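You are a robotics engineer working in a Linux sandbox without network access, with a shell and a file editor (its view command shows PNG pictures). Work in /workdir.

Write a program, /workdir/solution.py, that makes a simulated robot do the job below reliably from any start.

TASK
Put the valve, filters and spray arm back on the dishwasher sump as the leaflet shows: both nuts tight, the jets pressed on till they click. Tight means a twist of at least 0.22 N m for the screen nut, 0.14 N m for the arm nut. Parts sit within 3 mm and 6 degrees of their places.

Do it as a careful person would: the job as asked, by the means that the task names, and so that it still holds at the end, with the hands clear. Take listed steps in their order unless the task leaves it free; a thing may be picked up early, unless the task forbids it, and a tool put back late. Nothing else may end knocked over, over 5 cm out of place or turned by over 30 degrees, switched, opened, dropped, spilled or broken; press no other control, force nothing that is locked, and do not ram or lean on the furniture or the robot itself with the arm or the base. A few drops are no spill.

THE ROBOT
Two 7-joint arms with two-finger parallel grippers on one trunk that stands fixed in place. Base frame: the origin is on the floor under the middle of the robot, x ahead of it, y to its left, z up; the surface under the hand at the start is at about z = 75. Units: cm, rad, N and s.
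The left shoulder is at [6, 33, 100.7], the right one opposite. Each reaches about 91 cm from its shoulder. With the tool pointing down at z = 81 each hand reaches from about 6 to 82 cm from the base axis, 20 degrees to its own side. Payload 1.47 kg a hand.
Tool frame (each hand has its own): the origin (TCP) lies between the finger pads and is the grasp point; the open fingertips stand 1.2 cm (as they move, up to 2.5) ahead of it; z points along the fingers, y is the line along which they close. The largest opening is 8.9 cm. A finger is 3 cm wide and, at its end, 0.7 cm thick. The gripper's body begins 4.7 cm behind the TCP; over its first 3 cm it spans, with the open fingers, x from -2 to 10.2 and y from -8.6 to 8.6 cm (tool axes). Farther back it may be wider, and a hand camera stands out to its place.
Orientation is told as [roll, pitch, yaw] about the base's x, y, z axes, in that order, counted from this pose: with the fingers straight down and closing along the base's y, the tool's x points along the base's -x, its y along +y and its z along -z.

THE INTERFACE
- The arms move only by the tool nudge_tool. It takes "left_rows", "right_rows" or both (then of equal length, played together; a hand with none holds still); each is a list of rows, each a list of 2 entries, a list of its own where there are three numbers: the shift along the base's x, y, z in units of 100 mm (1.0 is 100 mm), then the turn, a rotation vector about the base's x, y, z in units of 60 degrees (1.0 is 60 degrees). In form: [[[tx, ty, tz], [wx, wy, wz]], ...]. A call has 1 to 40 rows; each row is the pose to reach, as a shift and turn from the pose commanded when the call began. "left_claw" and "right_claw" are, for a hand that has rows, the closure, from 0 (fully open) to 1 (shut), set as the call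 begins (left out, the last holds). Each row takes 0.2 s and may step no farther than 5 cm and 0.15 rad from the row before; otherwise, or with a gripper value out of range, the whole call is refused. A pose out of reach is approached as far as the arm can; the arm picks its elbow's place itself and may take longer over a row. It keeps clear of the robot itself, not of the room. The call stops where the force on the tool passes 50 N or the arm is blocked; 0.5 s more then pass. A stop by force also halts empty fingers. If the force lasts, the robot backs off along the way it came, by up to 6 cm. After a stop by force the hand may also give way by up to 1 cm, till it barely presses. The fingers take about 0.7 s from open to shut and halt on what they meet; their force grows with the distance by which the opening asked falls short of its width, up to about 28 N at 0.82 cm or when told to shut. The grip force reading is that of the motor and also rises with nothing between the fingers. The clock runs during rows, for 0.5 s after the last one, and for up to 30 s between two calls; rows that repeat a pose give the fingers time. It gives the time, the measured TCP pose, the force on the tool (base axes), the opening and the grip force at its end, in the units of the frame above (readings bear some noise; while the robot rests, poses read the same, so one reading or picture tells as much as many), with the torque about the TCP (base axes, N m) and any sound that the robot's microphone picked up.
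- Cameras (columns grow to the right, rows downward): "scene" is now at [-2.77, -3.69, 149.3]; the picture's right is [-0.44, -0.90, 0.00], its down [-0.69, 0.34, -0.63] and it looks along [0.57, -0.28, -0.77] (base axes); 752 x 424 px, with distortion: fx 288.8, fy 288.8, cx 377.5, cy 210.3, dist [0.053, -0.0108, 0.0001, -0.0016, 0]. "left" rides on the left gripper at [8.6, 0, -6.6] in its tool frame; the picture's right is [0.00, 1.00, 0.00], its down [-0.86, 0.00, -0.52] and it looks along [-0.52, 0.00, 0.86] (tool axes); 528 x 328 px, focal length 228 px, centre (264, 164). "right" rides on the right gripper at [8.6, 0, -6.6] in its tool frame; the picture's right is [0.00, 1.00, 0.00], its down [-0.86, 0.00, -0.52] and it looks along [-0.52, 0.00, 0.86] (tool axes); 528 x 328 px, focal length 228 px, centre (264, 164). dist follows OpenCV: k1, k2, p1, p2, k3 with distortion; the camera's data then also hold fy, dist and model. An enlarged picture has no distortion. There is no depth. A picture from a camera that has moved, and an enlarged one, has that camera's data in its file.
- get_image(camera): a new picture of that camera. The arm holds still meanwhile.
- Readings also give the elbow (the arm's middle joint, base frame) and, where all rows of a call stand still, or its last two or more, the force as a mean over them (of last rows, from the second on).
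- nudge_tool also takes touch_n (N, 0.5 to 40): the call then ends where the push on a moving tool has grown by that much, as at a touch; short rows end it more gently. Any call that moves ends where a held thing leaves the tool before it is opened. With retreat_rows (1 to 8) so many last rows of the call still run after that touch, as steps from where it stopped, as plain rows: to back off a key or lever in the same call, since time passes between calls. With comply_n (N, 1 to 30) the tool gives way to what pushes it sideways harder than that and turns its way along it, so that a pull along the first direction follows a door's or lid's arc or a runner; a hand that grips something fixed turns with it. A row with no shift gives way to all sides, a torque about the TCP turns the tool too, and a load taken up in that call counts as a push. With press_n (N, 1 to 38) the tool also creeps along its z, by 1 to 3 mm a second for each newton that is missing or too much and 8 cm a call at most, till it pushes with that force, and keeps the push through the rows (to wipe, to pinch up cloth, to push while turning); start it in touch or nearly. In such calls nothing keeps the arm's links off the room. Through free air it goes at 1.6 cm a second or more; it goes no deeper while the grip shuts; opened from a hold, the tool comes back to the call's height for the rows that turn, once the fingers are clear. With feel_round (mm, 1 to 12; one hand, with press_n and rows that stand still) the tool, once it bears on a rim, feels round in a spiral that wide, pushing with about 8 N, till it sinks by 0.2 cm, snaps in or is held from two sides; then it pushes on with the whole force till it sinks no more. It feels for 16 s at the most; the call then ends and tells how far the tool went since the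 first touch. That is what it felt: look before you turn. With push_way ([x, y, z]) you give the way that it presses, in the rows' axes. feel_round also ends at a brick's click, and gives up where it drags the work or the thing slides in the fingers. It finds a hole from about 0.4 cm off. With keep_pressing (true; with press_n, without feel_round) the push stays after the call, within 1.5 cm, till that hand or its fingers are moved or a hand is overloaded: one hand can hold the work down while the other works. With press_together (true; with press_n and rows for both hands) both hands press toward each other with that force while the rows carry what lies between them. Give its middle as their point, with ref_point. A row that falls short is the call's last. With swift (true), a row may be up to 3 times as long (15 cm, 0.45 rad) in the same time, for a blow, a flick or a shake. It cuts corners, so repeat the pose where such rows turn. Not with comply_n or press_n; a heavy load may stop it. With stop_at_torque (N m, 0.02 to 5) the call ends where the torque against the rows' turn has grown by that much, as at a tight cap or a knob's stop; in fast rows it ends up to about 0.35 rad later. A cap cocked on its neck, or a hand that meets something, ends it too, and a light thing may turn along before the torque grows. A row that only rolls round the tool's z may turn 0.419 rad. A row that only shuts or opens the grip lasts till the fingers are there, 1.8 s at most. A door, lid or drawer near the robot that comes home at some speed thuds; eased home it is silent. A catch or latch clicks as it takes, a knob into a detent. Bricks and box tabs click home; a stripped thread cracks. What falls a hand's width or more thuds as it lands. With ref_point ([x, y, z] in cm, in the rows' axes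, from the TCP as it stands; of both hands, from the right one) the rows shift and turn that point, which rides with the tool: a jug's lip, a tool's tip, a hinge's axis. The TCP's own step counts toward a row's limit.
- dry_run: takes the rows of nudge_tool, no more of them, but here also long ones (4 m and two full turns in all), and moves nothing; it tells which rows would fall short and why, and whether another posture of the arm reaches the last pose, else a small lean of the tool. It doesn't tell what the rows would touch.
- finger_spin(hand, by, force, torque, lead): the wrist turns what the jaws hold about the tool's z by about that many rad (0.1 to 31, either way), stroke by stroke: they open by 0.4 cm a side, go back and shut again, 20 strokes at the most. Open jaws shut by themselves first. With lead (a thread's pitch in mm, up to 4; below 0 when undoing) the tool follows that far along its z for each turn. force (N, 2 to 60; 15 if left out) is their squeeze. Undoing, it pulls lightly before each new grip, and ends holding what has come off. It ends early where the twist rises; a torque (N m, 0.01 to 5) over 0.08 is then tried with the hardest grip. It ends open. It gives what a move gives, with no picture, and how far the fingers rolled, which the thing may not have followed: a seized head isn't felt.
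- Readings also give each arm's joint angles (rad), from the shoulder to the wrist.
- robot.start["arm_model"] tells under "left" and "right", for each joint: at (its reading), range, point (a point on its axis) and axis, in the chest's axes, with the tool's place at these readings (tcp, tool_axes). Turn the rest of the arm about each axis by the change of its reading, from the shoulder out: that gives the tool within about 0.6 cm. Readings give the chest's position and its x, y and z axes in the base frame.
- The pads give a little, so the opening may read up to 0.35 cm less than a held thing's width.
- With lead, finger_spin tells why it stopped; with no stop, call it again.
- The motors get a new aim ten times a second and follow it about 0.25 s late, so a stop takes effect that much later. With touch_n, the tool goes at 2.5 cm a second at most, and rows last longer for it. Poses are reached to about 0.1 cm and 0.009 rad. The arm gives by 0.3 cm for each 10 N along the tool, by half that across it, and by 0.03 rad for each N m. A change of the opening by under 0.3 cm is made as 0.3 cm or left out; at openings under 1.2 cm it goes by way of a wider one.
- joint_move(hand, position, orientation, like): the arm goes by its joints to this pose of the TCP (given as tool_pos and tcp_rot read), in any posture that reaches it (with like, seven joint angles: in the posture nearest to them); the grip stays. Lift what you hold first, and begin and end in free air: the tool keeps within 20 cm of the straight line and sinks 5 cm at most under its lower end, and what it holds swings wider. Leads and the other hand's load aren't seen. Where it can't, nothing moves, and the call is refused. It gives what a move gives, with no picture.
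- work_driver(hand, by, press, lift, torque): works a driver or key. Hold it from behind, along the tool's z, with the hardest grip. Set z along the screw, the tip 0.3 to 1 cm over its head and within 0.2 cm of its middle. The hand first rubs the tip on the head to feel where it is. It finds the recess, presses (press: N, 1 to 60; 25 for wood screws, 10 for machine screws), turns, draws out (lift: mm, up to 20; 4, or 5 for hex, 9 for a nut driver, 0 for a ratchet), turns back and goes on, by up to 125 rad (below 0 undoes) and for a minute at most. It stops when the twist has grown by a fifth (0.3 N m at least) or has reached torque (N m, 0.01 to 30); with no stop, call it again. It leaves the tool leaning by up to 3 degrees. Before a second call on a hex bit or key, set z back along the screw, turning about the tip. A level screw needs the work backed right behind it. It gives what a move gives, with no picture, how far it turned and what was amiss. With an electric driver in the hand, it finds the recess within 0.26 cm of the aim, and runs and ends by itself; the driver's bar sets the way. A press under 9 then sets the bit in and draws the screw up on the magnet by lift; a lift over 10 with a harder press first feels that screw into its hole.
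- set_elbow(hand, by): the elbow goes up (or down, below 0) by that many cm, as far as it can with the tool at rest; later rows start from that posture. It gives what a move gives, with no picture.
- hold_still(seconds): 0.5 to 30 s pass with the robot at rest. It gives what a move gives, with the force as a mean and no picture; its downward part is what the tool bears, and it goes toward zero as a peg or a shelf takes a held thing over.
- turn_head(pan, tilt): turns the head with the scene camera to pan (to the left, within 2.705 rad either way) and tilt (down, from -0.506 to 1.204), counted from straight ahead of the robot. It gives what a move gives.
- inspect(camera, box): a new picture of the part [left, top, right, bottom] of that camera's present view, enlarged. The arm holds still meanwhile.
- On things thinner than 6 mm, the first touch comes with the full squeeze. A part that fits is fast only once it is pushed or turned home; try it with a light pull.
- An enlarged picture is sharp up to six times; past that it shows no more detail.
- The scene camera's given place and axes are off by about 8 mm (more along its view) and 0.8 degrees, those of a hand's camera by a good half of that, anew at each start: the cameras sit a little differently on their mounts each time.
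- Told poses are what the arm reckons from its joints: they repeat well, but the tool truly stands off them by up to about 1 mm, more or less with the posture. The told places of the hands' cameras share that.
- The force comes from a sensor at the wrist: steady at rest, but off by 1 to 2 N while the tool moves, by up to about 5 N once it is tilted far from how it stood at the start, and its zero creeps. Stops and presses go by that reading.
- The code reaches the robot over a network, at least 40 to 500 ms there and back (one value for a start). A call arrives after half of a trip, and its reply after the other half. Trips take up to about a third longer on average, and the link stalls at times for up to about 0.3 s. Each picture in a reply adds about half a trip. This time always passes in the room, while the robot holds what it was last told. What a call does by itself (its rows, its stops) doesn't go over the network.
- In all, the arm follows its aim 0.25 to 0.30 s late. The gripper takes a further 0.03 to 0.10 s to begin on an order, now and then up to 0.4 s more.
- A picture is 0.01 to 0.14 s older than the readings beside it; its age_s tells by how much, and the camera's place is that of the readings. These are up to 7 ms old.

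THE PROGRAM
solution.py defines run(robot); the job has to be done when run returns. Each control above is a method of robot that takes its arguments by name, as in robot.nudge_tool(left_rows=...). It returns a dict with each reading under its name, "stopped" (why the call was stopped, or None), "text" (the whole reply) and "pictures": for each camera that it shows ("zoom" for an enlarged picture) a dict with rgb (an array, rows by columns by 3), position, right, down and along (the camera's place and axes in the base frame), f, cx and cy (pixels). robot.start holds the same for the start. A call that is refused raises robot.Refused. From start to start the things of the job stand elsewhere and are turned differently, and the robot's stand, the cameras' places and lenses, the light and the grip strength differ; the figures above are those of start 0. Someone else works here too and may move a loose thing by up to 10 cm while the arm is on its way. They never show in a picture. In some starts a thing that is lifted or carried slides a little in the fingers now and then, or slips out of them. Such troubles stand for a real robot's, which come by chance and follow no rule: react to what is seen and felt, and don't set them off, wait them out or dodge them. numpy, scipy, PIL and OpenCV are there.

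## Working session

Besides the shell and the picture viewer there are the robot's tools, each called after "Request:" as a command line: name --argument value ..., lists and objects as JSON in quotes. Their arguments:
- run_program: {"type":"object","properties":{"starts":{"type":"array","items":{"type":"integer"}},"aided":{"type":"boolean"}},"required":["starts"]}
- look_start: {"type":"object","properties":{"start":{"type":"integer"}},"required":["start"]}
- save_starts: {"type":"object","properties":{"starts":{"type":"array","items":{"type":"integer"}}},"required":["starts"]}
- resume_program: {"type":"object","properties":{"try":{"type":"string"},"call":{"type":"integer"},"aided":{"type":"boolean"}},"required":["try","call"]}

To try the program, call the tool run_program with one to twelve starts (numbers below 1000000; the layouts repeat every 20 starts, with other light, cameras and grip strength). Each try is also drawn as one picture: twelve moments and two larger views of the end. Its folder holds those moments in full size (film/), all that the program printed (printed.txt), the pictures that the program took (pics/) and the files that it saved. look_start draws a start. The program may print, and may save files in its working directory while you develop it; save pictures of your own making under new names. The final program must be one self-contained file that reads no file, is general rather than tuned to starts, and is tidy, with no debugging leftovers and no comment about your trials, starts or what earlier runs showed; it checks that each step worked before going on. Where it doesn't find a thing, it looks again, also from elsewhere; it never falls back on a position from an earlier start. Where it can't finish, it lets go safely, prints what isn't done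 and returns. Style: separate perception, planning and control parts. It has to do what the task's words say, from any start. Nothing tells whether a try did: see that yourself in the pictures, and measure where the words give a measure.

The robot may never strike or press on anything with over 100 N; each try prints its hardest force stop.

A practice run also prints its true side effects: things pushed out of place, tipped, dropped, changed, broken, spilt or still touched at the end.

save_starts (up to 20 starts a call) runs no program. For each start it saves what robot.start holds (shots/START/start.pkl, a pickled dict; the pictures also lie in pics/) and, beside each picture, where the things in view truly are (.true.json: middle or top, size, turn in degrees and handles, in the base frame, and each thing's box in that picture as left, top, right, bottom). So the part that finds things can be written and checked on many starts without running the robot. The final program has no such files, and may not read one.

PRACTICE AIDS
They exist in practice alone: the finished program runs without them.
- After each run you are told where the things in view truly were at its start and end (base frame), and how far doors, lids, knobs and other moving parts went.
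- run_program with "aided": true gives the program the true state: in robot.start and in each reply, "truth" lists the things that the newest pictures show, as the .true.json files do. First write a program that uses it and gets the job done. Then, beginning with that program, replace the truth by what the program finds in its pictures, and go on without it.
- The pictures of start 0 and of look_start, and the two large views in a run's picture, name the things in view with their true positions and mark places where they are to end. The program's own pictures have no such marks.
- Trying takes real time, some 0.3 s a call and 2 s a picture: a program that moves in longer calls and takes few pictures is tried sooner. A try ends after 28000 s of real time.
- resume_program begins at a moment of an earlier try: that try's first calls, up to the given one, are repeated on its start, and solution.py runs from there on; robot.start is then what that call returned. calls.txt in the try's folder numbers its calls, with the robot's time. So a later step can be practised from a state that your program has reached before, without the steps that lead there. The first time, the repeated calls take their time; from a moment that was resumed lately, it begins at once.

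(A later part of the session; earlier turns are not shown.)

```bash
cd /workdir && ls -la . src dev && wc -l src/*.py && cat src/00_head.py src/10_models.py
```

```text
.:
total 80
drwxr-xr-x  8 agent agent  4096 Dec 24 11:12 .
drwxr-xr-x 22 root  root   4096 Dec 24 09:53 ..
drwxr-xr-x  2 agent agent  4096 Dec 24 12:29 dev
drwxr-xr-x  2 agent agent  4096 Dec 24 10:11 pics
drwxr-xr-x 43 agent agent  4096 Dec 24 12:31 runs
drwxr-xr-x 22 agent agent  4096 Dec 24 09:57 shots
-rw-r--r--  1 agent agent 48440 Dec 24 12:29 solution.py
drwxr-xr-x  2 agent agent  4096 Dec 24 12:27 src
drwxr-xr-x  3 agent agent  4096 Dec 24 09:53 start0

dev:
total 196
drwxr-xr-x 2 agent agent 4096 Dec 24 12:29 .
drwxr-xr-x 8 agent agent 4096 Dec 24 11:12 ..
-rw-r--r-- 1 agent agent 1271 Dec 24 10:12 ba0.py
-rw-r--r-- 1 agent agent 5306 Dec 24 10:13 ba1.py
-rw-r--r-- 1 agent agent 7168 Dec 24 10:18 base.py
-rw-r--r-- 1 agent agent 4010 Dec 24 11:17 cal.pkl
-rw-r--r-- 1 agent agent 1428 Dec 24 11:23 dbg.py
-rw-r--r-- 1 agent agent 1004 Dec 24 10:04 g.py
-rw-r--r-- 1 agent agent 1475 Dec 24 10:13 g5.pkl
-rw-r--r-- 1 agent agent 1448 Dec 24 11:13 geo.py
-rw-r--r-- 1 agent agent 1720 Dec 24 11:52 jetlib.py
-rw-r--r-- 1 agent agent  841 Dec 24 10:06 k.py
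-rw-r--r-- 1 agent agent  612 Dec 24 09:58 lay.py
-rw-r--r-- 1 agent agent  901 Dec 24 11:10 lay2.py
-rw-r--r-- 1 agent agent 2976 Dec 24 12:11 lib.py
-rw-r--r-- 1 agent agent  826 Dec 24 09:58 mont.py
-rw-r--r-- 1 agent agent 1373 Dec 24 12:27 p1.py
-rw-r--r-- 1 agent agent 1339 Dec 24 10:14 r2.py
-rw-r--r-- 1 agent agent  763 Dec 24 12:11 s1.py
-rw-r--r-- 1 agent agent  539 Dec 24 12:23 s2.py
-rw-r--r-- 1 agent agent  619 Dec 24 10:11 sheet.py
-rw-r--r-- 1 agent agent  621 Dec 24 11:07 show13.py
-rw-r--r-- 1 agent agent  413 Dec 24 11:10 show13b.py
-rw-r--r-- 1 agent agent  317 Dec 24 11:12 t1.py
-rw-r--r-- 1 agent agent  861 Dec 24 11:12 t2.py
-rw-r--r-- 1 agent agent  789 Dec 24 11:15 t3.py
-rw-r--r-- 1 agent agent  774 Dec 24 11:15 t4.py
-rw-r--r-- 1 agent agent 3108 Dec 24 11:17 t5.py
-rw-r--r-- 1 agent agent 1197 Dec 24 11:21 t6.py
-rw-r--r-- 1 agent agent 1697 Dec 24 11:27 t7.py
-rw-r--r-- 1 agent agent  765 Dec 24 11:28 t8.py
-rw-r--r-- 1 agent agent  298 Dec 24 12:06 v1.py
-rw-r--r-- 1 agent agent 1295 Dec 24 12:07 v2.py
-rw-r--r-- 1 agent agent 1186 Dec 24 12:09 v3.py
-rw-r--r-- 1 agent agent 2036 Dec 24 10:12 vis0.py
-rw-r--r-- 1 agent agent 1670 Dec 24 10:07 x1.py
-rw-r--r-- 1 agent agent 1170 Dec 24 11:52 x10.py
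-rw-r--r-- 1 agent agent 1977 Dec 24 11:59 x11.py
-rw-r--r-- 1 agent agent 1487 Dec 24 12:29 x12.py
-rw-r--r-- 1 agent agent 1497 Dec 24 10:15 x2.py
-rw-r--r-- 1 agent agent 1834 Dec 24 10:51 x3.py
-rw-r--r-- 1 agent agent 2560 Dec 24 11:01 x4.py
-rw-r--r-- 1 agent agent  952 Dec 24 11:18 x5.py
-rw-r--r-- 1 agent agent 1841 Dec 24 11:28 x6.py
-rw-r--r-- 1 agent agent 2281 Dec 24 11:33 x7.py
-rw-r--r-- 1 agent agent  824 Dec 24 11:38 x8.py
-rw-r--r-- 1 agent agent  770 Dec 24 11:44 x9.py

src:
total 64
drwxr-xr-x 2 agent agent  4096 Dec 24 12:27 .
drwxr-xr-x 8 agent agent  4096 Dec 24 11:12 ..
-rw-r--r-- 1 agent agent   552 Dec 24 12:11 00_head.py
-rw-r--r-- 1 agent agent 13916 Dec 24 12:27 10_models.py
-rw-r--r-- 1 agent agent 15397 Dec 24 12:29 20_views.py
-rw-r--r-- 1 agent agent  2768 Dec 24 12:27 30_arm.py
-rw-r--r-- 1 agent agent  6885 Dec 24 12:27 35_plan.py
-rw-r--r-- 1 agent agent  6007 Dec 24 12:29 40_control.py
   14 src/00_head.py
  316 src/10_models.py
  290 src/20_views.py
   53 src/30_arm.py
  132 src/35_plan.py
  126 src/40_control.py
  931 total
"""Reassemble a dishwasher sump: valve, screen, screen nut, filters, rings, spray arm, arm nut, jets.

The right hand does the work and its camera does the looking. Lengths are in cm, angles in rad,
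and a pose is a 4 x 4 matrix. The file has five parts: models, perception, planning, control, the job.
"""
from dataclasses import dataclass, field, replace
from functools import cached_property, lru_cache
from itertools import islice

import cv2
import numpy as np
from scipy.optimize import least_squares
from scipy.spatial.transform import Rotation


# ======================================================================================
# Models: poses, the shapes of the things and the shape of the hand
# ======================================================================================

TABLE = 75.0
UP = np.array([0.0, 0.0, 1.0])
DEG = np.pi / 180


def pose(position=(0, 0, 0), turn=(0, 0, 0)):
    """The pose with that position and that rotation (a rotation vector or a matrix)."""
    turn = np.asarray(turn, float)
    result = np.eye(4)
    result[:3, :3] = turn if turn.ndim == 2 else cv2.Rodrigues(turn)[0]
    result[:3, 3] = position
    return result


def level(x, y, z, yaw=0.0):
    return pose((x, y, z), (0, 0, yaw))


def inverse(frame):
    return pose(-frame[:3, 3] @ frame[:3, :3], frame[:3, :3].T)


def apply(frame, points):
    return np.asarray(points, float) @ frame[:3, :3].T + frame[:3, 3]


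def shifted(frame, shift):
    return pose(shift) @ frame


def turned(frame, turn, pivot):
    return pose(pivot, turn) @ pose(-np.asarray(pivot, float)) @ frame


def turn_between(first, second):
    """The rotation vector, in base axes, that leads from the first pose to the second."""
    return Rotation.from_matrix(second[:3, :3] @ first[:3, :3].T).as_rotvec()


def yaw_of(frame):
    return np.arctan2(frame[1, 0], frame[0, 0])


def tilt_of(frame):
    return np.arccos(np.clip(frame[2, 2], -1, 1))


def wrap(angle, period=2 * np.pi):
    return (angle + period / 2) % period - period / 2


def length(vector):
    return float(np.linalg.norm(vector))


def polygon_distance(corners, u, v):
    """Signed distance of the points (u, v) from a polygon; below zero inside it."""
    nearest = np.full(u.shape, np.inf)
    inside = np.zeros(u.shape, bool)
    for (u0, v0), (u1, v1) in zip(corners, np.roll(corners, -1, axis=0)):
        du, dv, pu, pv = u1 - u0, v1 - v0, u - u0, v - v0
        share = np.clip((pu * du + pv * dv) / (du * du + dv * dv), 0, 1)
        nearest = np.minimum(nearest, (pu - share * du) ** 2 + (pv - share * dv) ** 2)
        if dv:
            inside ^= ((v0 > v) != (v1 > v)) & (pu < pv * du / dv)
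    return np.where(inside, -1, 1) * np.sqrt(nearest)


def line_edge(start, end, spacing):
    """Points along a line, each followed by the line's direction."""
    start, span = np.asarray(start, float), np.subtract(end, start)
    count = max(1, round(length(span) / spacing))
    points = start + (np.arange(count)[:, None] + 0.5) / count * span
    return np.hstack([points, np.tile(span / length(span), (count, 1))])


def circle_edge(x, y, z, radius, flutes=0.0):
    """Points along a level circle, each followed by its direction; flutes is the depth of twelve grooves."""
    count = 96 if flutes else int(np.clip(36 * radius, 20, 72))
    angle = (np.arange(count) + 0.5) * 2 * np.pi / count
    flat = radius * (1 - flutes * np.sin(6 * angle) ** 2) * np.exp(1j * angle)
    way = np.roll(flat, -1) - np.roll(flat, 1)
    way /= abs(way)
    return np.column_stack([x + flat.real, y + flat.imag, 0 * angle + z, way.real, way.imag, 0 * angle])


class Lathe:
    """A solid turned about an upright axis; its profile lists (radius, height) or (radius, height, flutes)."""

    def __init__(self, profile, x=0.0, y=0.0, hollow=False):
        self.profile = np.array([(*corner, 0)[:3] for corner in profile], float)
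        self.x, self.y, self.hollow = x, y, hollow
        self.section = np.column_stack([self.profile[:, 0] * (1 - self.profile[:, 2] / 2), self.profile[:, 1]])
        self.section[self.section[:, 0] == 0, 0] = -self.section[:, 0].max()

    def distance(self, points):
        return polygon_distance(self.section, np.hypot(points[..., 0] - self.x, points[..., 1] - self.y), points[..., 2])

    def edges(self):
        return [circle_edge(self.x, self.y, z, radius, flutes) for radius, z, flutes in self.profile if radius]

    def flanks(self, eye):
        """The straight lines where the smooth outer walls turn away from the eye."""
        lines = []
        toward = complex(eye[0] - self.x, eye[1] - self.y)
        for (r0, z0, flutes), (r1, z1, _) in zip(self.profile, self.profile[1:]):
            if self.hollow or flutes or z1 - z0 < 0.3:
                continue
            cosine = (r0 + (r1 - r0) * (eye[2] - z0) / (z1 - z0)) / abs(toward)
            for side in (-1, 1) if abs(cosine) < 1 else ():
                way = toward / abs(toward) * np.exp(1j * side * np.arccos(cosine))
                ends = [(self.x + r * way.real, self.y + r * way.imag, z) for r, z in ((r0, z0), (r1, z1))]
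                lines.append(line_edge(*ends, 0.15))
        return lines


class Slab:
    """A polygon drawn up from one height to another."""

    hollow = False

    def __init__(self, corners, bottom, top, spacing=0.4, drawn=True):
        self.corners, self.bottom, self.top = np.array(corners, float), bottom, top
        self.spacing, self.drawn = spacing, drawn

    def distance(self, points):
        side = polygon_distance(self.corners, points[..., 0], points[..., 1])
        end = np.maximum(self.bottom - points[..., 2], points[..., 2] - self.top)
        return np.hypot(np.maximum(side, 0), np.maximum(end, 0)) + np.minimum(np.maximum(side, end), 0)

    def edges(self):
        sides = zip(self.corners, np.roll(self.corners, -1, axis=0)) if self.drawn else ()
        return [line_edge((*start, self.top), (*end, self.top), self.spacing) for start, end in sides]

    def flanks(self, eye):
        return []


class Prism(Slab):
    """A polygon in y and z, drawn along x."""

    def distance(self, points):
        return super().distance(points[..., [1, 2, 0]])


def rectangle(x0, x1, y0, y1, corner=0.0, facets=4):
    """The corners of a rectangle, rounded off by straight facets if corner is above zero."""
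    angles = np.linspace(0, np.pi / 2, facets + 1) if corner else np.zeros(1)
    middles = [(x1 - corner, y1 - corner), (x0 + corner, y1 - corner), (x0 + corner, y0 + corner), (x1 - corner, y0 + corner)]
    return [(x + corner * np.cos(angle + i * np.pi / 2), y + corner * np.sin(angle + i * np.pi / 2))
            for i, (x, y) in enumerate(middles) for angle in angles]


def bore(radius, bottom, top, chamfer, x=0.0, y=0.0):
    """A hole with a chamfered mouth."""
    mouth = radius + chamfer
    return Lathe([(0, bottom), (radius, bottom), (radius, top - chamfer), (mouth, top), (mouth, top + 0.2), (0, top + 0.2)],
                 x, y, hollow=True)


class Shape:
    """A rigid thing, made of solids added and hollows cut in turn, with the edges that a camera sees on it.

    colour is (hue in degrees, saturation); period is the turn after which it looks the same, zero if it is round.
    """

    def __init__(self, name, pieces, marks=(), colour=(35, 0.14), period=0.0):
        self.name, self.pieces, self.period = name, pieces, period
        self.tint = colour[1] * np.exp(1j * colour[0] * DEG)
        edges = np.vstack([edge for piece in pieces for edge in piece.edges()] + list(marks))
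        self.edges = edges[abs(self.distance(edges[:, :3])) < 0.1]
        self.height = self.edges[:, 2].max()
        self.radius = np.hypot(self.edges[:, 0], self.edges[:, 1]).max()

    @cached_property
    def core(self):
        """Points inside it: whatever its pose, a picture shows its colour there."""
        low, high = self.edges[:, :3].min(0) * (1, 1, 0), self.edges[:, :3].max(0)
        points = np.random.default_rng(0).uniform(low, high, (4000, 3))
        return points[self.distance(points) < -0.1][:24]

    def distance(self, points):
        result = np.full(points.shape[:-1], np.inf)
        for piece in self.pieces:
            own = piece.distance(points)
            result = np.maximum(result, -own) if piece.hollow else np.minimum(result, own)
        return result

    def outline(self, eye):
        return np.vstack([self.edges] + [line for piece in self.pieces for line in piece.flanks(eye)])


# The sump's origin is on the table under its post; x points to the end with the valve.
DECK, POST_TOP = 6.15, 12.8
WELL, VALVE_HOLE = (-8.75, 0.0), (5.5, 3.2)
SUMP = Shape("sump", [
    Slab(rectangle(-14.47, 9.45, -7.47, 7.47, 3.97), 0, DECK),
    bore(2.935, 1.68, DECK, 0.125, *WELL),
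    bore(1.035, 3.55, DECK, 0.125, *VALVE_HOLE),
    Lathe([(0, DECK), (1.4, DECK), (1.4, 7.78), (1.31, 7.87), (1, 7.87), (1, POST_TOP - 0.09), (0.91, POST_TOP), (0, POST_TOP)]),
    Slab(rectangle(-2.8, 2.8, -11.8, -7.0), 0, 5.6, drawn=False),
    Slab(rectangle(-9.8, -7.2, -10.5, -7.0), 0, 4.0, drawn=False)], period=2 * np.pi)

# The leaflet leans back on a stand; its origin is in the middle of its lower edge.
LEAFLET_CORNERS = [(-21, 0, 0.2), (21, 0, 0.2), (21, -15, 26.45), (-21, -15, 26.45)]
LEAFLET = Shape("leaflet", [Prism([(0, 0), (0, 0.2), (-15, 26.45), (-19.2, 0)], -21, 21, drawn=False)],
                [line_edge(LEAFLET_CORNERS[i - 1], LEAFLET_CORNERS[i], 0.6) for i in range(4)], (36, 0.22), 2 * np.pi)

# Each part's origin is in the middle of its underside; the screen's is in the hole for the post.
TAB, PEG, PEG_TOP = 6.05, 12.8, 2.3
VALVE = Shape("valve", [Lathe([(0, 0), (0.85, 0), (1, 0.15), (1, 2.41), (0.85, 2.56), (0, 2.56)])], colour=(4, 0.65))
SCREEN = Shape("screen", [
    Slab(rectangle(-13.53, 8.52, -6.52, 6.52, 3.45), 0, 0.3),
    Lathe([(0, -1), (1.44, -1), (1.44, 0.3), (0, 0.6)], hollow=True),
    Lathe([(0, -1), (3.0, -1), (3.0, 0.3), (0, 0.6)], *WELL, hollow=True),
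    Slab(rectangle(TAB - 0.6, TAB + 0.6, -2.15, 2.15), 0.2, 1.85, spacing=0.2)], period=2 * np.pi)
SCREEN_NUT = Shape("screen nut", [Lathe([(1.45, 0, 0.06), (2.5, 0, 0.06), (2.5, 1.8, 0.06), (1.45, 1.8, 0.06)])],
                  colour=(28, 0.52), period=np.pi / 6)
FINE_FILTER = Shape("fine filter", [
    Lathe([(0, 0), (2.75, 0), (2.9, 0.15), (2.9, 4.45), (2.9, 5.6), (2.51, 5.6), (2.42, 5.51), (2.42, 0.77), (0, 0.77)])])
COARSE_FILTER = Shape("coarse filter", [
    Lathe([(0, 0), (2.3, 0), (2.4, 0.1), (2.4, 4.77), (2.04, 4.77), (2.04, 0.34), (0, 0.34)]),
    Slab(rectangle(-2.2, 2.2, -0.38, 0.38), 4.6, 5.97, spacing=0.12)], colour=(-137, 0.46), period=np.pi)
RING = Shape("ring", [Lathe([(1.04, 0), (1.8, 0), (1.8, 0.8), (1.12, 0.8), (1.04, 0.72)])], colour=(46, 0.56))
SPRAY_ARM = Shape("spray arm", [
    Slab([(0, 2.56), (-13.95, 1.46), (-14.43, 0.98), (-14.43, -0.98), (-13.95, -1.46),
          (0, -2.56), (13.95, -1.46), (14.43, -0.98), (14.43, 0.98), (13.95, 1.46)], 0, 1.55, spacing=0.3),
    Lathe([(0, 0), (1.035, 0), (1.035, 1.58), (0, 2)], hollow=True),
    *[Lathe([(0, 1.5), (0.45, 1.6), (0.45, PEG_TOP - 0.09), (0.36, PEG_TOP), (0, PEG_TOP)], x) for x in (-PEG, PEG)]],
    marks=[circle_edge(side * x, 0, 1.6, 0.2) for side in (-1, 1) for x in (4, 7, 10)], period=np.pi)
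ARM_NUT = Shape("arm nut", [Lathe([(0, 0), (1.95, 0, 0.06), (1.99, 1.58, 0.025), (1.59, 2), (0, 2)])], period=np.pi / 6)
JET = Shape("jet", [Lathe([(0, 0), (1, 0), (1, 0.9), (0.4, 1.5), (0.19, 1.5), (0, 1.5)])], colour=(101, 0.42))


@dataclass(eq=False)
class Thing:
    """A shape at a pose; quality is the share of its edges that the pictures bore out."""
    shape: Shape
    pose: np.ndarray
    quality: float = 0.0

    @property
    def place(self):
        return self.pose[:3, 3]

    @property
    def middle(self):
        return apply(self.pose, (0, 0, self.shape.height / 2))

    def distance(self, points):
        return self.shape.distance(apply(inverse(self.pose), points))


# The hand, in its tool frame.
TOOL_DOWN = np.diag([-1.0, 1.0, -1.0])
FULL_OPENING = 8.88
CAMERA_MOUNT = pose((8.6, 0, -6.6), np.array([[0, 1, 0], [-0.8555, 0, -0.5178], [-0.5178, 0, 0.8555]]).T)
PICTURE_SIZE, FOCAL = np.array([528, 328]), 227.8


def tool_pose(position, yaw=np.pi, lean=0.0):
    """The tool pointing down, then leaning about its closing axis.

    At a yaw of pi the camera is on the side away from the robot; a lean above zero lifts the camera.
    """
    return tool_at(position, (0, lean, yaw))


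def tool_angles(tool):
    """Roll, lean and yaw of a tool pose."""
    return Rotation.from_matrix(tool[:3, :3] @ TOOL_DOWN).as_euler("xyz")


def tool_at(position, angles):
    return pose(position, Rotation.from_euler("xyz", angles).as_matrix() @ TOOL_DOWN)


def fingertip(opening):
    """How far the fingertips stand ahead of the TCP."""
    return np.sqrt(5.5 ** 2 - (opening / 2 - 0.9) ** 2) - 3.0


def finger_boxes(opening):
    """The fingers as boxes (x0, x1, y0, y1, z0, z1)."""
    face, tip = opening / 2, fingertip(opening)
    one = [(-1.6, 1.6, face, face + 0.7, tip - 4.0, tip),
           (-1.0, 1.0, face + 0.7, face + 1.45, tip - 4.3, tip - 0.8),
           (-1.0, 1.0, face + 0.3, face + 2.4, tip - 5.2, tip - 3.9),
           (-1.2, 1.2, face + 0.3, face + 3.4, tip - 6.0, tip - 5.2)]
    return one + [(x0, x1, -y1, -y0, z0, z1) for x0, x1, y0, y1, z0, z1 in one]


@lru_cache(maxsize=None)
def finger_shape(opening):
    return Shape("fingers", [Slab(rectangle(*box[:4]), *box[4:], spacing=1.0) for box in finger_boxes(opening)])


def box_surface(box, spacing):
    ticks = [np.linspace(low, high, int(np.ceil((high - low) / spacing)) + 1) for low, high in np.reshape(box, (3, 2))]
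    points = np.stack(np.meshgrid(*ticks), -1).reshape(-1, 3)
    return points[((points == box[::2]) | (points == box[1::2])).any(1)]


@lru_cache(maxsize=None)
def hand_surface(opening):
    """Points on the fingers, their links, the body, the camera and the wrist."""
    face, knuckle = opening / 2, fingertip(opening) - 5.9
    body = [(-1.5, 1.5, face, face + 4.2, -8.0, knuckle), (-1.5, 1.5, -face - 4.2, -face, -8.0, knuckle),
            (-2.5, 3.5, -5.1, 5.1, -12.0, -4.7), (-5.7, -2.5, -3.5, 3.5, -12.0, -8.3), (3.5, 11.2, -2.6, 2.6, -11.0, -5.5)]
    return np.vstack([box_surface(box, 1.0) for box in finger_boxes(opening)] + [box_surface(box, 1.8) for box in body]
                     + [box_surface((-4.5, 4.5, -4.5, 4.5, -28.0, -12.0), 3.0)])
```

```bash
cd /workdir && cat src/20_views.py
```

```text
# ======================================================================================
# Perception: pictures, and fitting the models' edges to them
# ======================================================================================

OPPONENT = np.float32([[1 / 3, 1 / 3, 1 / 3], [0.9, -0.9, 0], [0.4, 0.4, -0.8]])
WORK_AREA = (15, 105, -80, 10)
SEEN, SURE = 0.3, 0.5
RAY_STEPS = np.r_[0.05, 0.1, 0.17, np.arange(0.25, 4, 0.15), np.arange(4, 14, 0.35)]


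def edge_map(rgb):
    """Thin edges as complex numbers: the size tells how sure an edge is, the angle is twice that of its normal."""
    tones = cv2.GaussianBlur(np.sqrt(rgb.astype(np.float32) + 6) @ OPPONENT.T, (0, 0), 1.2)
    gx, gy = (cv2.Scharr(tones, cv2.CV_32F, *order) / 32 for order in ((1, 0), (0, 1)))
    tensor = (gx * gx - gy * gy).sum(2) + 2j * (gx * gy).sum(2)
    strength = np.sqrt(abs(tensor))
    normal = np.sqrt(tensor) / np.maximum(strength, 1e-6)
    rows, columns = np.indices(strength.shape, np.float32)
    beside = {step: cv2.remap(strength, columns + step * normal.real, rows + step * normal.imag, cv2.INTER_LINEAR,
                              borderMode=cv2.BORDER_REPLICATE) for step in (-3, -1, 1, 3)}
    bend = np.maximum(2 * strength - beside[-1] - beside[1], 1e-6)
    offset = (beside[1] - beside[-1]) / (2 * bend)
    ridge = np.clip(1 - abs(offset), 0, 1)
    rise = np.maximum(strength - (beside[-3] + beside[3]) / 2, 0)
    noise = 0.02 + 1.5 * np.percentile(strength, 30)
    return (ridge * rise ** 2 / (rise ** 2 + noise ** 2) * normal ** 2).astype(np.complex64)


def spread_edges(edges, width):
    """An edge map blurred so that a lone edge still scores one on its line; real and imaginary parts as two layers."""
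    layers = cv2.GaussianBlur(np.dstack([edges.real, edges.imag]), (0, 0), width) * np.float32(2.5 * width)
    return layers / np.maximum(1, np.hypot(layers[..., :1], layers[..., 1:]))


def sample(image, pixels):
    grid = np.asarray(pixels, np.float32).reshape(-1, np.shape(pixels)[-2], 2)
    return cv2.remap(image, grid, None, cv2.INTER_LINEAR).reshape(*np.shape(pixels)[:-1], -1)


class View:
    """A picture with its camera. fingers is the thing that stands in the way of a hand camera."""

    def __init__(self, picture, correction, fingers=None):
        self.rgb, self.focal, self.fingers = picture["rgb"], picture["f"], fingers
        self.centre = np.array([picture["cx"], picture["cy"]]) - 0.5
        self.told = pose(picture["position"], np.column_stack([picture[axis] for axis in ("right", "down", "along")]))
        self.camera = self.told @ correction
        self.size = np.array(self.rgb.shape[1::-1])
        self.dark = np.percentile(self.rgb.max(2), 25) + 8.0 if self.focal < 1.2 * FOCAL else 16.0
        self._edges, self._spread = None, {}

    @property
    def eye(self):
        return self.camera[:3, 3]

    def project(self, points):
        local = apply(inverse(self.camera), points)
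        return self.centre + self.focal * local[..., :2] / np.maximum(local[..., 2:], 0.1)

    def shows(self, points, margin=2):
        pixels = self.project(points)
        return ((pixels > margin) & (pixels < self.size - 1 - margin)).all(-1)

    def on_plane(self, pixels, z):
        flat = (np.asarray(pixels, float) - self.centre) / self.focal
        rays = np.concatenate([flat, np.ones_like(flat[..., :1])], -1) @ self.camera[:3, :3].T
        return self.eye + rays * (z - self.eye[2]) / rays[..., 2:]

    def scale(self, point):
        """Pixels to a cm at that point."""
        return self.focal / length(point - self.eye)

    def edge_field(self, width):
        """The edges, blurred to about that many pixels."""
        step = round(2 * np.log2(np.clip(width, 1, 24)))
        if self._edges is None:
            self._edges = edge_map(self.rgb)
        if step not in self._spread:
            self._spread[step] = spread_edges(self._edges, 2 ** (step / 2))
        return self._spread[step]

    def hidden(self, points, things):
        """Which of the points lie behind one of the things or behind the fingers."""
        way = self.eye - points
        span = np.linalg.norm(way, axis=1, keepdims=True)
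        rays = points[:, None] + np.minimum(RAY_STEPS, span)[..., None] * (way / span)[:, None]
        blocked = np.zeros(len(points), bool)
        for thing in filter(None, [*things, self.fingers]):
            local = apply(inverse(thing.pose), rays)
            near = (np.hypot(local[..., 0], local[..., 1]) < thing.shape.radius) & (local[..., 2] < thing.shape.height)
            near &= ~blocked[:, None]
            inside = thing.shape.distance(local[near]) < -0.02
            blocked[np.nonzero(near)[0][inside]] = True
        return blocked

    def visible_edges(self, thing, others=()):
        """The edges of the thing that this view shows, in the thing's own frame."""
        edges = thing.shape.outline(apply(inverse(thing.pose), self.eye))
        edges = edges[self.shows(apply(thing.pose, edges[:, :3]))]
        return edges[~self.hidden(apply(thing.pose, edges[:, :3]), [thing, *others])]

    def colour_support(self, shape, points):
        """For each point, how well the picture shows the shape's colour there: from 0 to 1."""
        rgb = sample(self.rgb, self.project(points)) + 8.0
        tint = rgb @ np.exp(2j * np.pi * np.arange(3) / 3) / rgb.max(-1)
        bright = np.clip(2.5 * (rgb.max(-1) / self.dark - 1), 0, 1)
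        return np.exp(-abs(tint - shape.tint) ** 2 / 0.09) * bright * self.shows(points)

    def edge_support(self, edges, poses, width):
        """For each pose and each edge point, how well the picture bears it out: from -1 to 1."""
        frames = (inverse(self.camera) @ poses).astype(np.float32)
        points = edges[:, :3].astype(np.float32) @ frames[:, :3, :3].transpose(0, 2, 1) + frames[:, None, :3, 3]
        ways = edges[:, 3:].astype(np.float32) @ frames[:, :3, :3].transpose(0, 2, 1)
        flat = points[..., :2] / np.maximum(points[..., 2:], 0.1)
        du, dv = np.moveaxis(ways[..., :2] - flat * ways[..., 2:], -1, 0)
        found = sample(self.edge_field(width), self.centre + self.focal * flat)
        return (found[..., 0] * (dv * dv - du * du) - found[..., 1] * 2 * du * dv) / (du * du + dv * dv + 1e-9)


def fit(thing, views, play, others=(), axes=None, pivot=None):
    """The thing at the pose that suits the views best.

    play is how far it may be off: three shifts and three turns about the pivot, along the given axes.
    Poses are drawn at random, and the best ones of each round give the spread of the next, on ever sharper edges.
    """
    play = np.asarray(play, float)
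    free = np.nonzero(play)[0]
    frame = pose(thing.middle if pivot is None else pivot, np.eye(3) if axes is None else axes)
    local = inverse(frame) @ thing.pose
    scales = [view.scale(thing.middle) for view in views]
    random = np.random.default_rng(0)

    def poses(shares):
        offsets = np.zeros((len(shares), 6))
        offsets[:, free] = shares * play[free]
        moves = np.tile(np.eye(4), (len(shares), 1, 1))
        moves[:, :3, :3], moves[:, :3, 3] = Rotation.from_rotvec(offsets[:, 3:]).as_matrix(), offsets[:, :3]
        return frame @ moves @ local

    def edges_at(shares):
        return [view.visible_edges(Thing(thing.shape, poses(shares[None])[0]), others) for view in views]

    def support(shares, edges, width, most=400):
        stride = 1 + sum(map(len, edges)) // most
        found = [view.edge_support(seen[::stride], poses(shares), width * scale)
                 for view, seen, scale in zip(views, edges, scales) if len(seen)]
        return np.hstack(found).mean(1) if found else np.zeros(len(shares))

    def merit(shares, edges, width, most=400):
        return support(shares, edges, width, most) - 0.02 * (shares ** 2).sum(1)

    def settle(mean, spread, edges, widths):
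        for width in widths:
            shares = mean + random.standard_normal((240, len(free))) @ spread
            shares[0] = mean
            best = shares[np.argsort(-merit(shares, edges, width))[:24]]
            spread = np.linalg.cholesky(1.3 * (best - mean).T @ (best - mean) / len(best) + 0.1 * spread.T @ spread).T
            mean = best.mean(0)
        return mean, spread

    travel = play[free] * np.where(free < 3, 1, min(thing.shape.radius, 10))
    fine = max(0.015, 1 / max(scales))
    coarse = float(np.clip(travel.max() / 6, max(0.08, fine), 0.45))
    cell = np.minimum(coarse / travel, 0.5)
    edges = edges_at(np.zeros(len(free)))
    shares = random.uniform(-1, 1, (int(np.clip(2 * np.prod(1 / cell), 300, 6000)), len(free)))
    shares = shares[np.argsort(-merit(shares, edges, coarse, 160))]
    results = []
    while len(results) < 3 and len(shares):
        mean, spread = settle(shares[0], np.diag(cell), edges, np.geomspace(coarse, max(fine, coarse / 2), 3))
        seen = edges_at(mean)
        mean, spread = settle(mean, 1.5 * spread, seen, np.geomspace(max(fine, coarse / 2), fine, 5))
        results.append((merit(mean[None], seen, 1.5 * fine)[0], mean, spread, seen))
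        shares = shares[(abs(shares - shares[0]) > 2 * cell).any(1)]
    _, mean, spread, seen = max(results, key=lambda result: result[0])
    mean, _ = settle(mean, spread, seen, [fine] * 3)
    enough = min(1, sum(map(len, seen)) / 30)
    return Thing(thing.shape, poses(mean[None])[0], enough * float(support(mean[None], seen, 1.5 * fine)[0]))


def recognise(thing, views, play, others, **frame):
    """As fit, but the quality also takes in whether the thing has its colour."""
    found = fit(thing, views, play, others, **frame)
    core = apply(found.pose, thing.shape.core)
    shown = [(view, core[view.shows(core) & ~view.hidden(core, others)]) for view in views]
    colours = [view.colour_support(thing.shape, points).mean() for view, points in shown if len(points) > 2]
    return replace(found, quality=found.quality * np.sqrt(max(colours, default=1.0)))


def likely_poses(shape, rest, views, others, area, spacing):
    """Poses on the table, in the attitude rest, where the views hint at the shape; the likeliest come first."""
    edges = shape.outline(apply(inverse(rest), (0.1, 0.1, 40)))
    overhead = edges[:, None, :3] + np.array([0.4, 1.0])[:, None] * rest[2, :3]
    edges = edges[(shape.distance(overhead) > 0.1).all(1)]
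    edges = edges[np.linspace(0, len(edges) - 1, 64).astype(int)]
    x, y = np.meshgrid(np.arange(*area[:2], spacing), np.arange(*area[2:], spacing))
    places = np.column_stack([x.ravel(), y.ravel(), np.full(x.size, TABLE)])
    for other in others:
        places = places[other.distance(places + 0.15 * UP) > 0]
    period = 2 * np.pi if tilt_of(rest) % np.pi > 0.1 else shape.period
    turns = int(np.ceil(period * min(shape.radius, 12) / spacing)) if period > 1 else 1
    poses = np.array([level(0, 0, 0, period * k / turns) @ rest for k in range(turns)])[:, None].repeat(len(places), 1)
    poses[..., :3, 3] += places
    poses = poses.reshape(-1, 4, 4)
    scores = np.zeros(len(poses))
    for view in views:
        shown = np.nonzero(view.shows(poses[:, :3, 3]))[0]
        width = 0.5 * spacing * view.focal / (view.eye[2] - TABLE)
        for part in np.split(shown, range(4000, len(shown), 4000)) if len(shown) else ():
            core = shape.core @ poses[part, :3, :3].transpose(0, 2, 1) + poses[part, None, :3, 3]
            colour = view.colour_support(shape, core).mean(1)
            part, colour = part[colour > 0.25], colour[colour > 0.25]
            if len(part):
                scores[part] += colour * np.maximum(view.edge_support(edges, poses[part], width).mean(1), 0) ** 3
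    while len(scores) and scores.max() > 0.0005:
        best = poses[scores.argmax()]
        scores[abs((poses - best)[:, :2] @ np.array([shape.radius / 2, 0, shape.height, 1])).max(1) < 3 * spacing] = 0
        yield best


def search(shape, views, others, area=WORK_AREA, rest=np.eye(4)):
    """The thing of that shape that the views show best in the area (x0, x1, y0, y1) of the table, or None."""
    spacing = float(np.clip(shape.radius / 5, 0.3, 1.1))
    turn = 0 if not (shape.period or tilt_of(rest) % np.pi > 0.1) else max(2 * spacing / shape.radius, 0.12)
    best = Thing(shape, rest)
    for guess in islice(likely_poses(shape, rest, views, others, area, spacing), 6):
        seeing = [view for view in views if view.shows(apply(guess, shape.core)).any()]
        found = recognise(Thing(shape, guess), seeing, [2 * spacing, 2 * spacing, 0, 0, 0, turn], others)
        found.quality *= max(view.shows(apply(found.pose, shape.edges[:, :3])).mean() for view in seeing)
        if found.quality > best.quality and all(other.distance(apply(found.pose, shape.core)).min() > 0 for other in others):
            best = found
        if best.quality > SURE:
            break
    return best if best.quality > SEEN else None


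def calibrate(sightings):
    """How the hand camera truly sits on its mount, and where the sump stands, from (view, fitted sump) pairs.

    Returns the correction of the camera's told pose, the sump, and the worst misfit in cm.
    """
    marks = np.array([(0, 0, POST_TOP), (0, 0, DECK), (*WELL, DECK), (*VALVE_HOLE, DECK), (-4, -6, DECK), (-4, 6, DECK)])
    seen = []
    for view, sump in sightings:
        points = apply(sump.pose, marks)
        seen.append((view.told, marks[view.shows(points)], apply(inverse(view.camera), points[view.shows(points)])))
    first = sightings[0][1].pose

    def misfits(values):
        correction, sump = pose(values[:3], values[3:6]), first @ level(*values[6:])
        gaps = [apply(inverse(told @ correction) @ sump, own) for told, own, _ in seen]
        return np.vstack([local * measured[:, 2:] / local[:, 2:] - measured + 0.2 * (local - measured)
                          for local, (_, _, measured) in zip(gaps, seen)])

    doubt = np.array([0.04] * 3 + [2.0] * 3 + [0, 0, 0.2, 0])
    values = least_squares(lambda values: np.r_[misfits(values).ravel(), doubt * values], np.zeros(10),
                           loss="soft_l1", f_scale=0.05).x
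    return pose(values[:3], values[3:6]), Thing(SUMP, first @ level(*values[6:])), abs(misfits(values)).max()


class Scene:
    """The things found so far, and for each seated part the thing that carries it."""

    def __init__(self):
        self.things, self.carriers, self.decoys, self.standing_places = [], {}, [], []

    def add(self, thing):
        self.things.append(thing)
        self.standing_places.append(thing.place[:2])

    def one(self, shape):
        return next((thing for thing in self.things if thing.shape is shape), None)

    def loose(self, shape):
        return next((thing for thing in self.things if thing.shape is shape and thing not in self.carriers), None)

    def besides(self, *things):
        return [thing for thing in self.things if thing not in things]

    def move(self, thing, new_pose):
        for rider, carrier in self.carriers.items():
            if carrier is thing:
                self.move(rider, new_pose @ inverse(thing.pose) @ rider.pose)
        thing.pose = new_pose

    def on_table(self, points):
        """Which points lie between the places where things were seen to stand."""
        hull = cv2.convexHull(np.float32(self.standing_places))[:, 0].astype(float)
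        return polygon_distance(hull, points[:, 0], points[:, 1]) < 0
```

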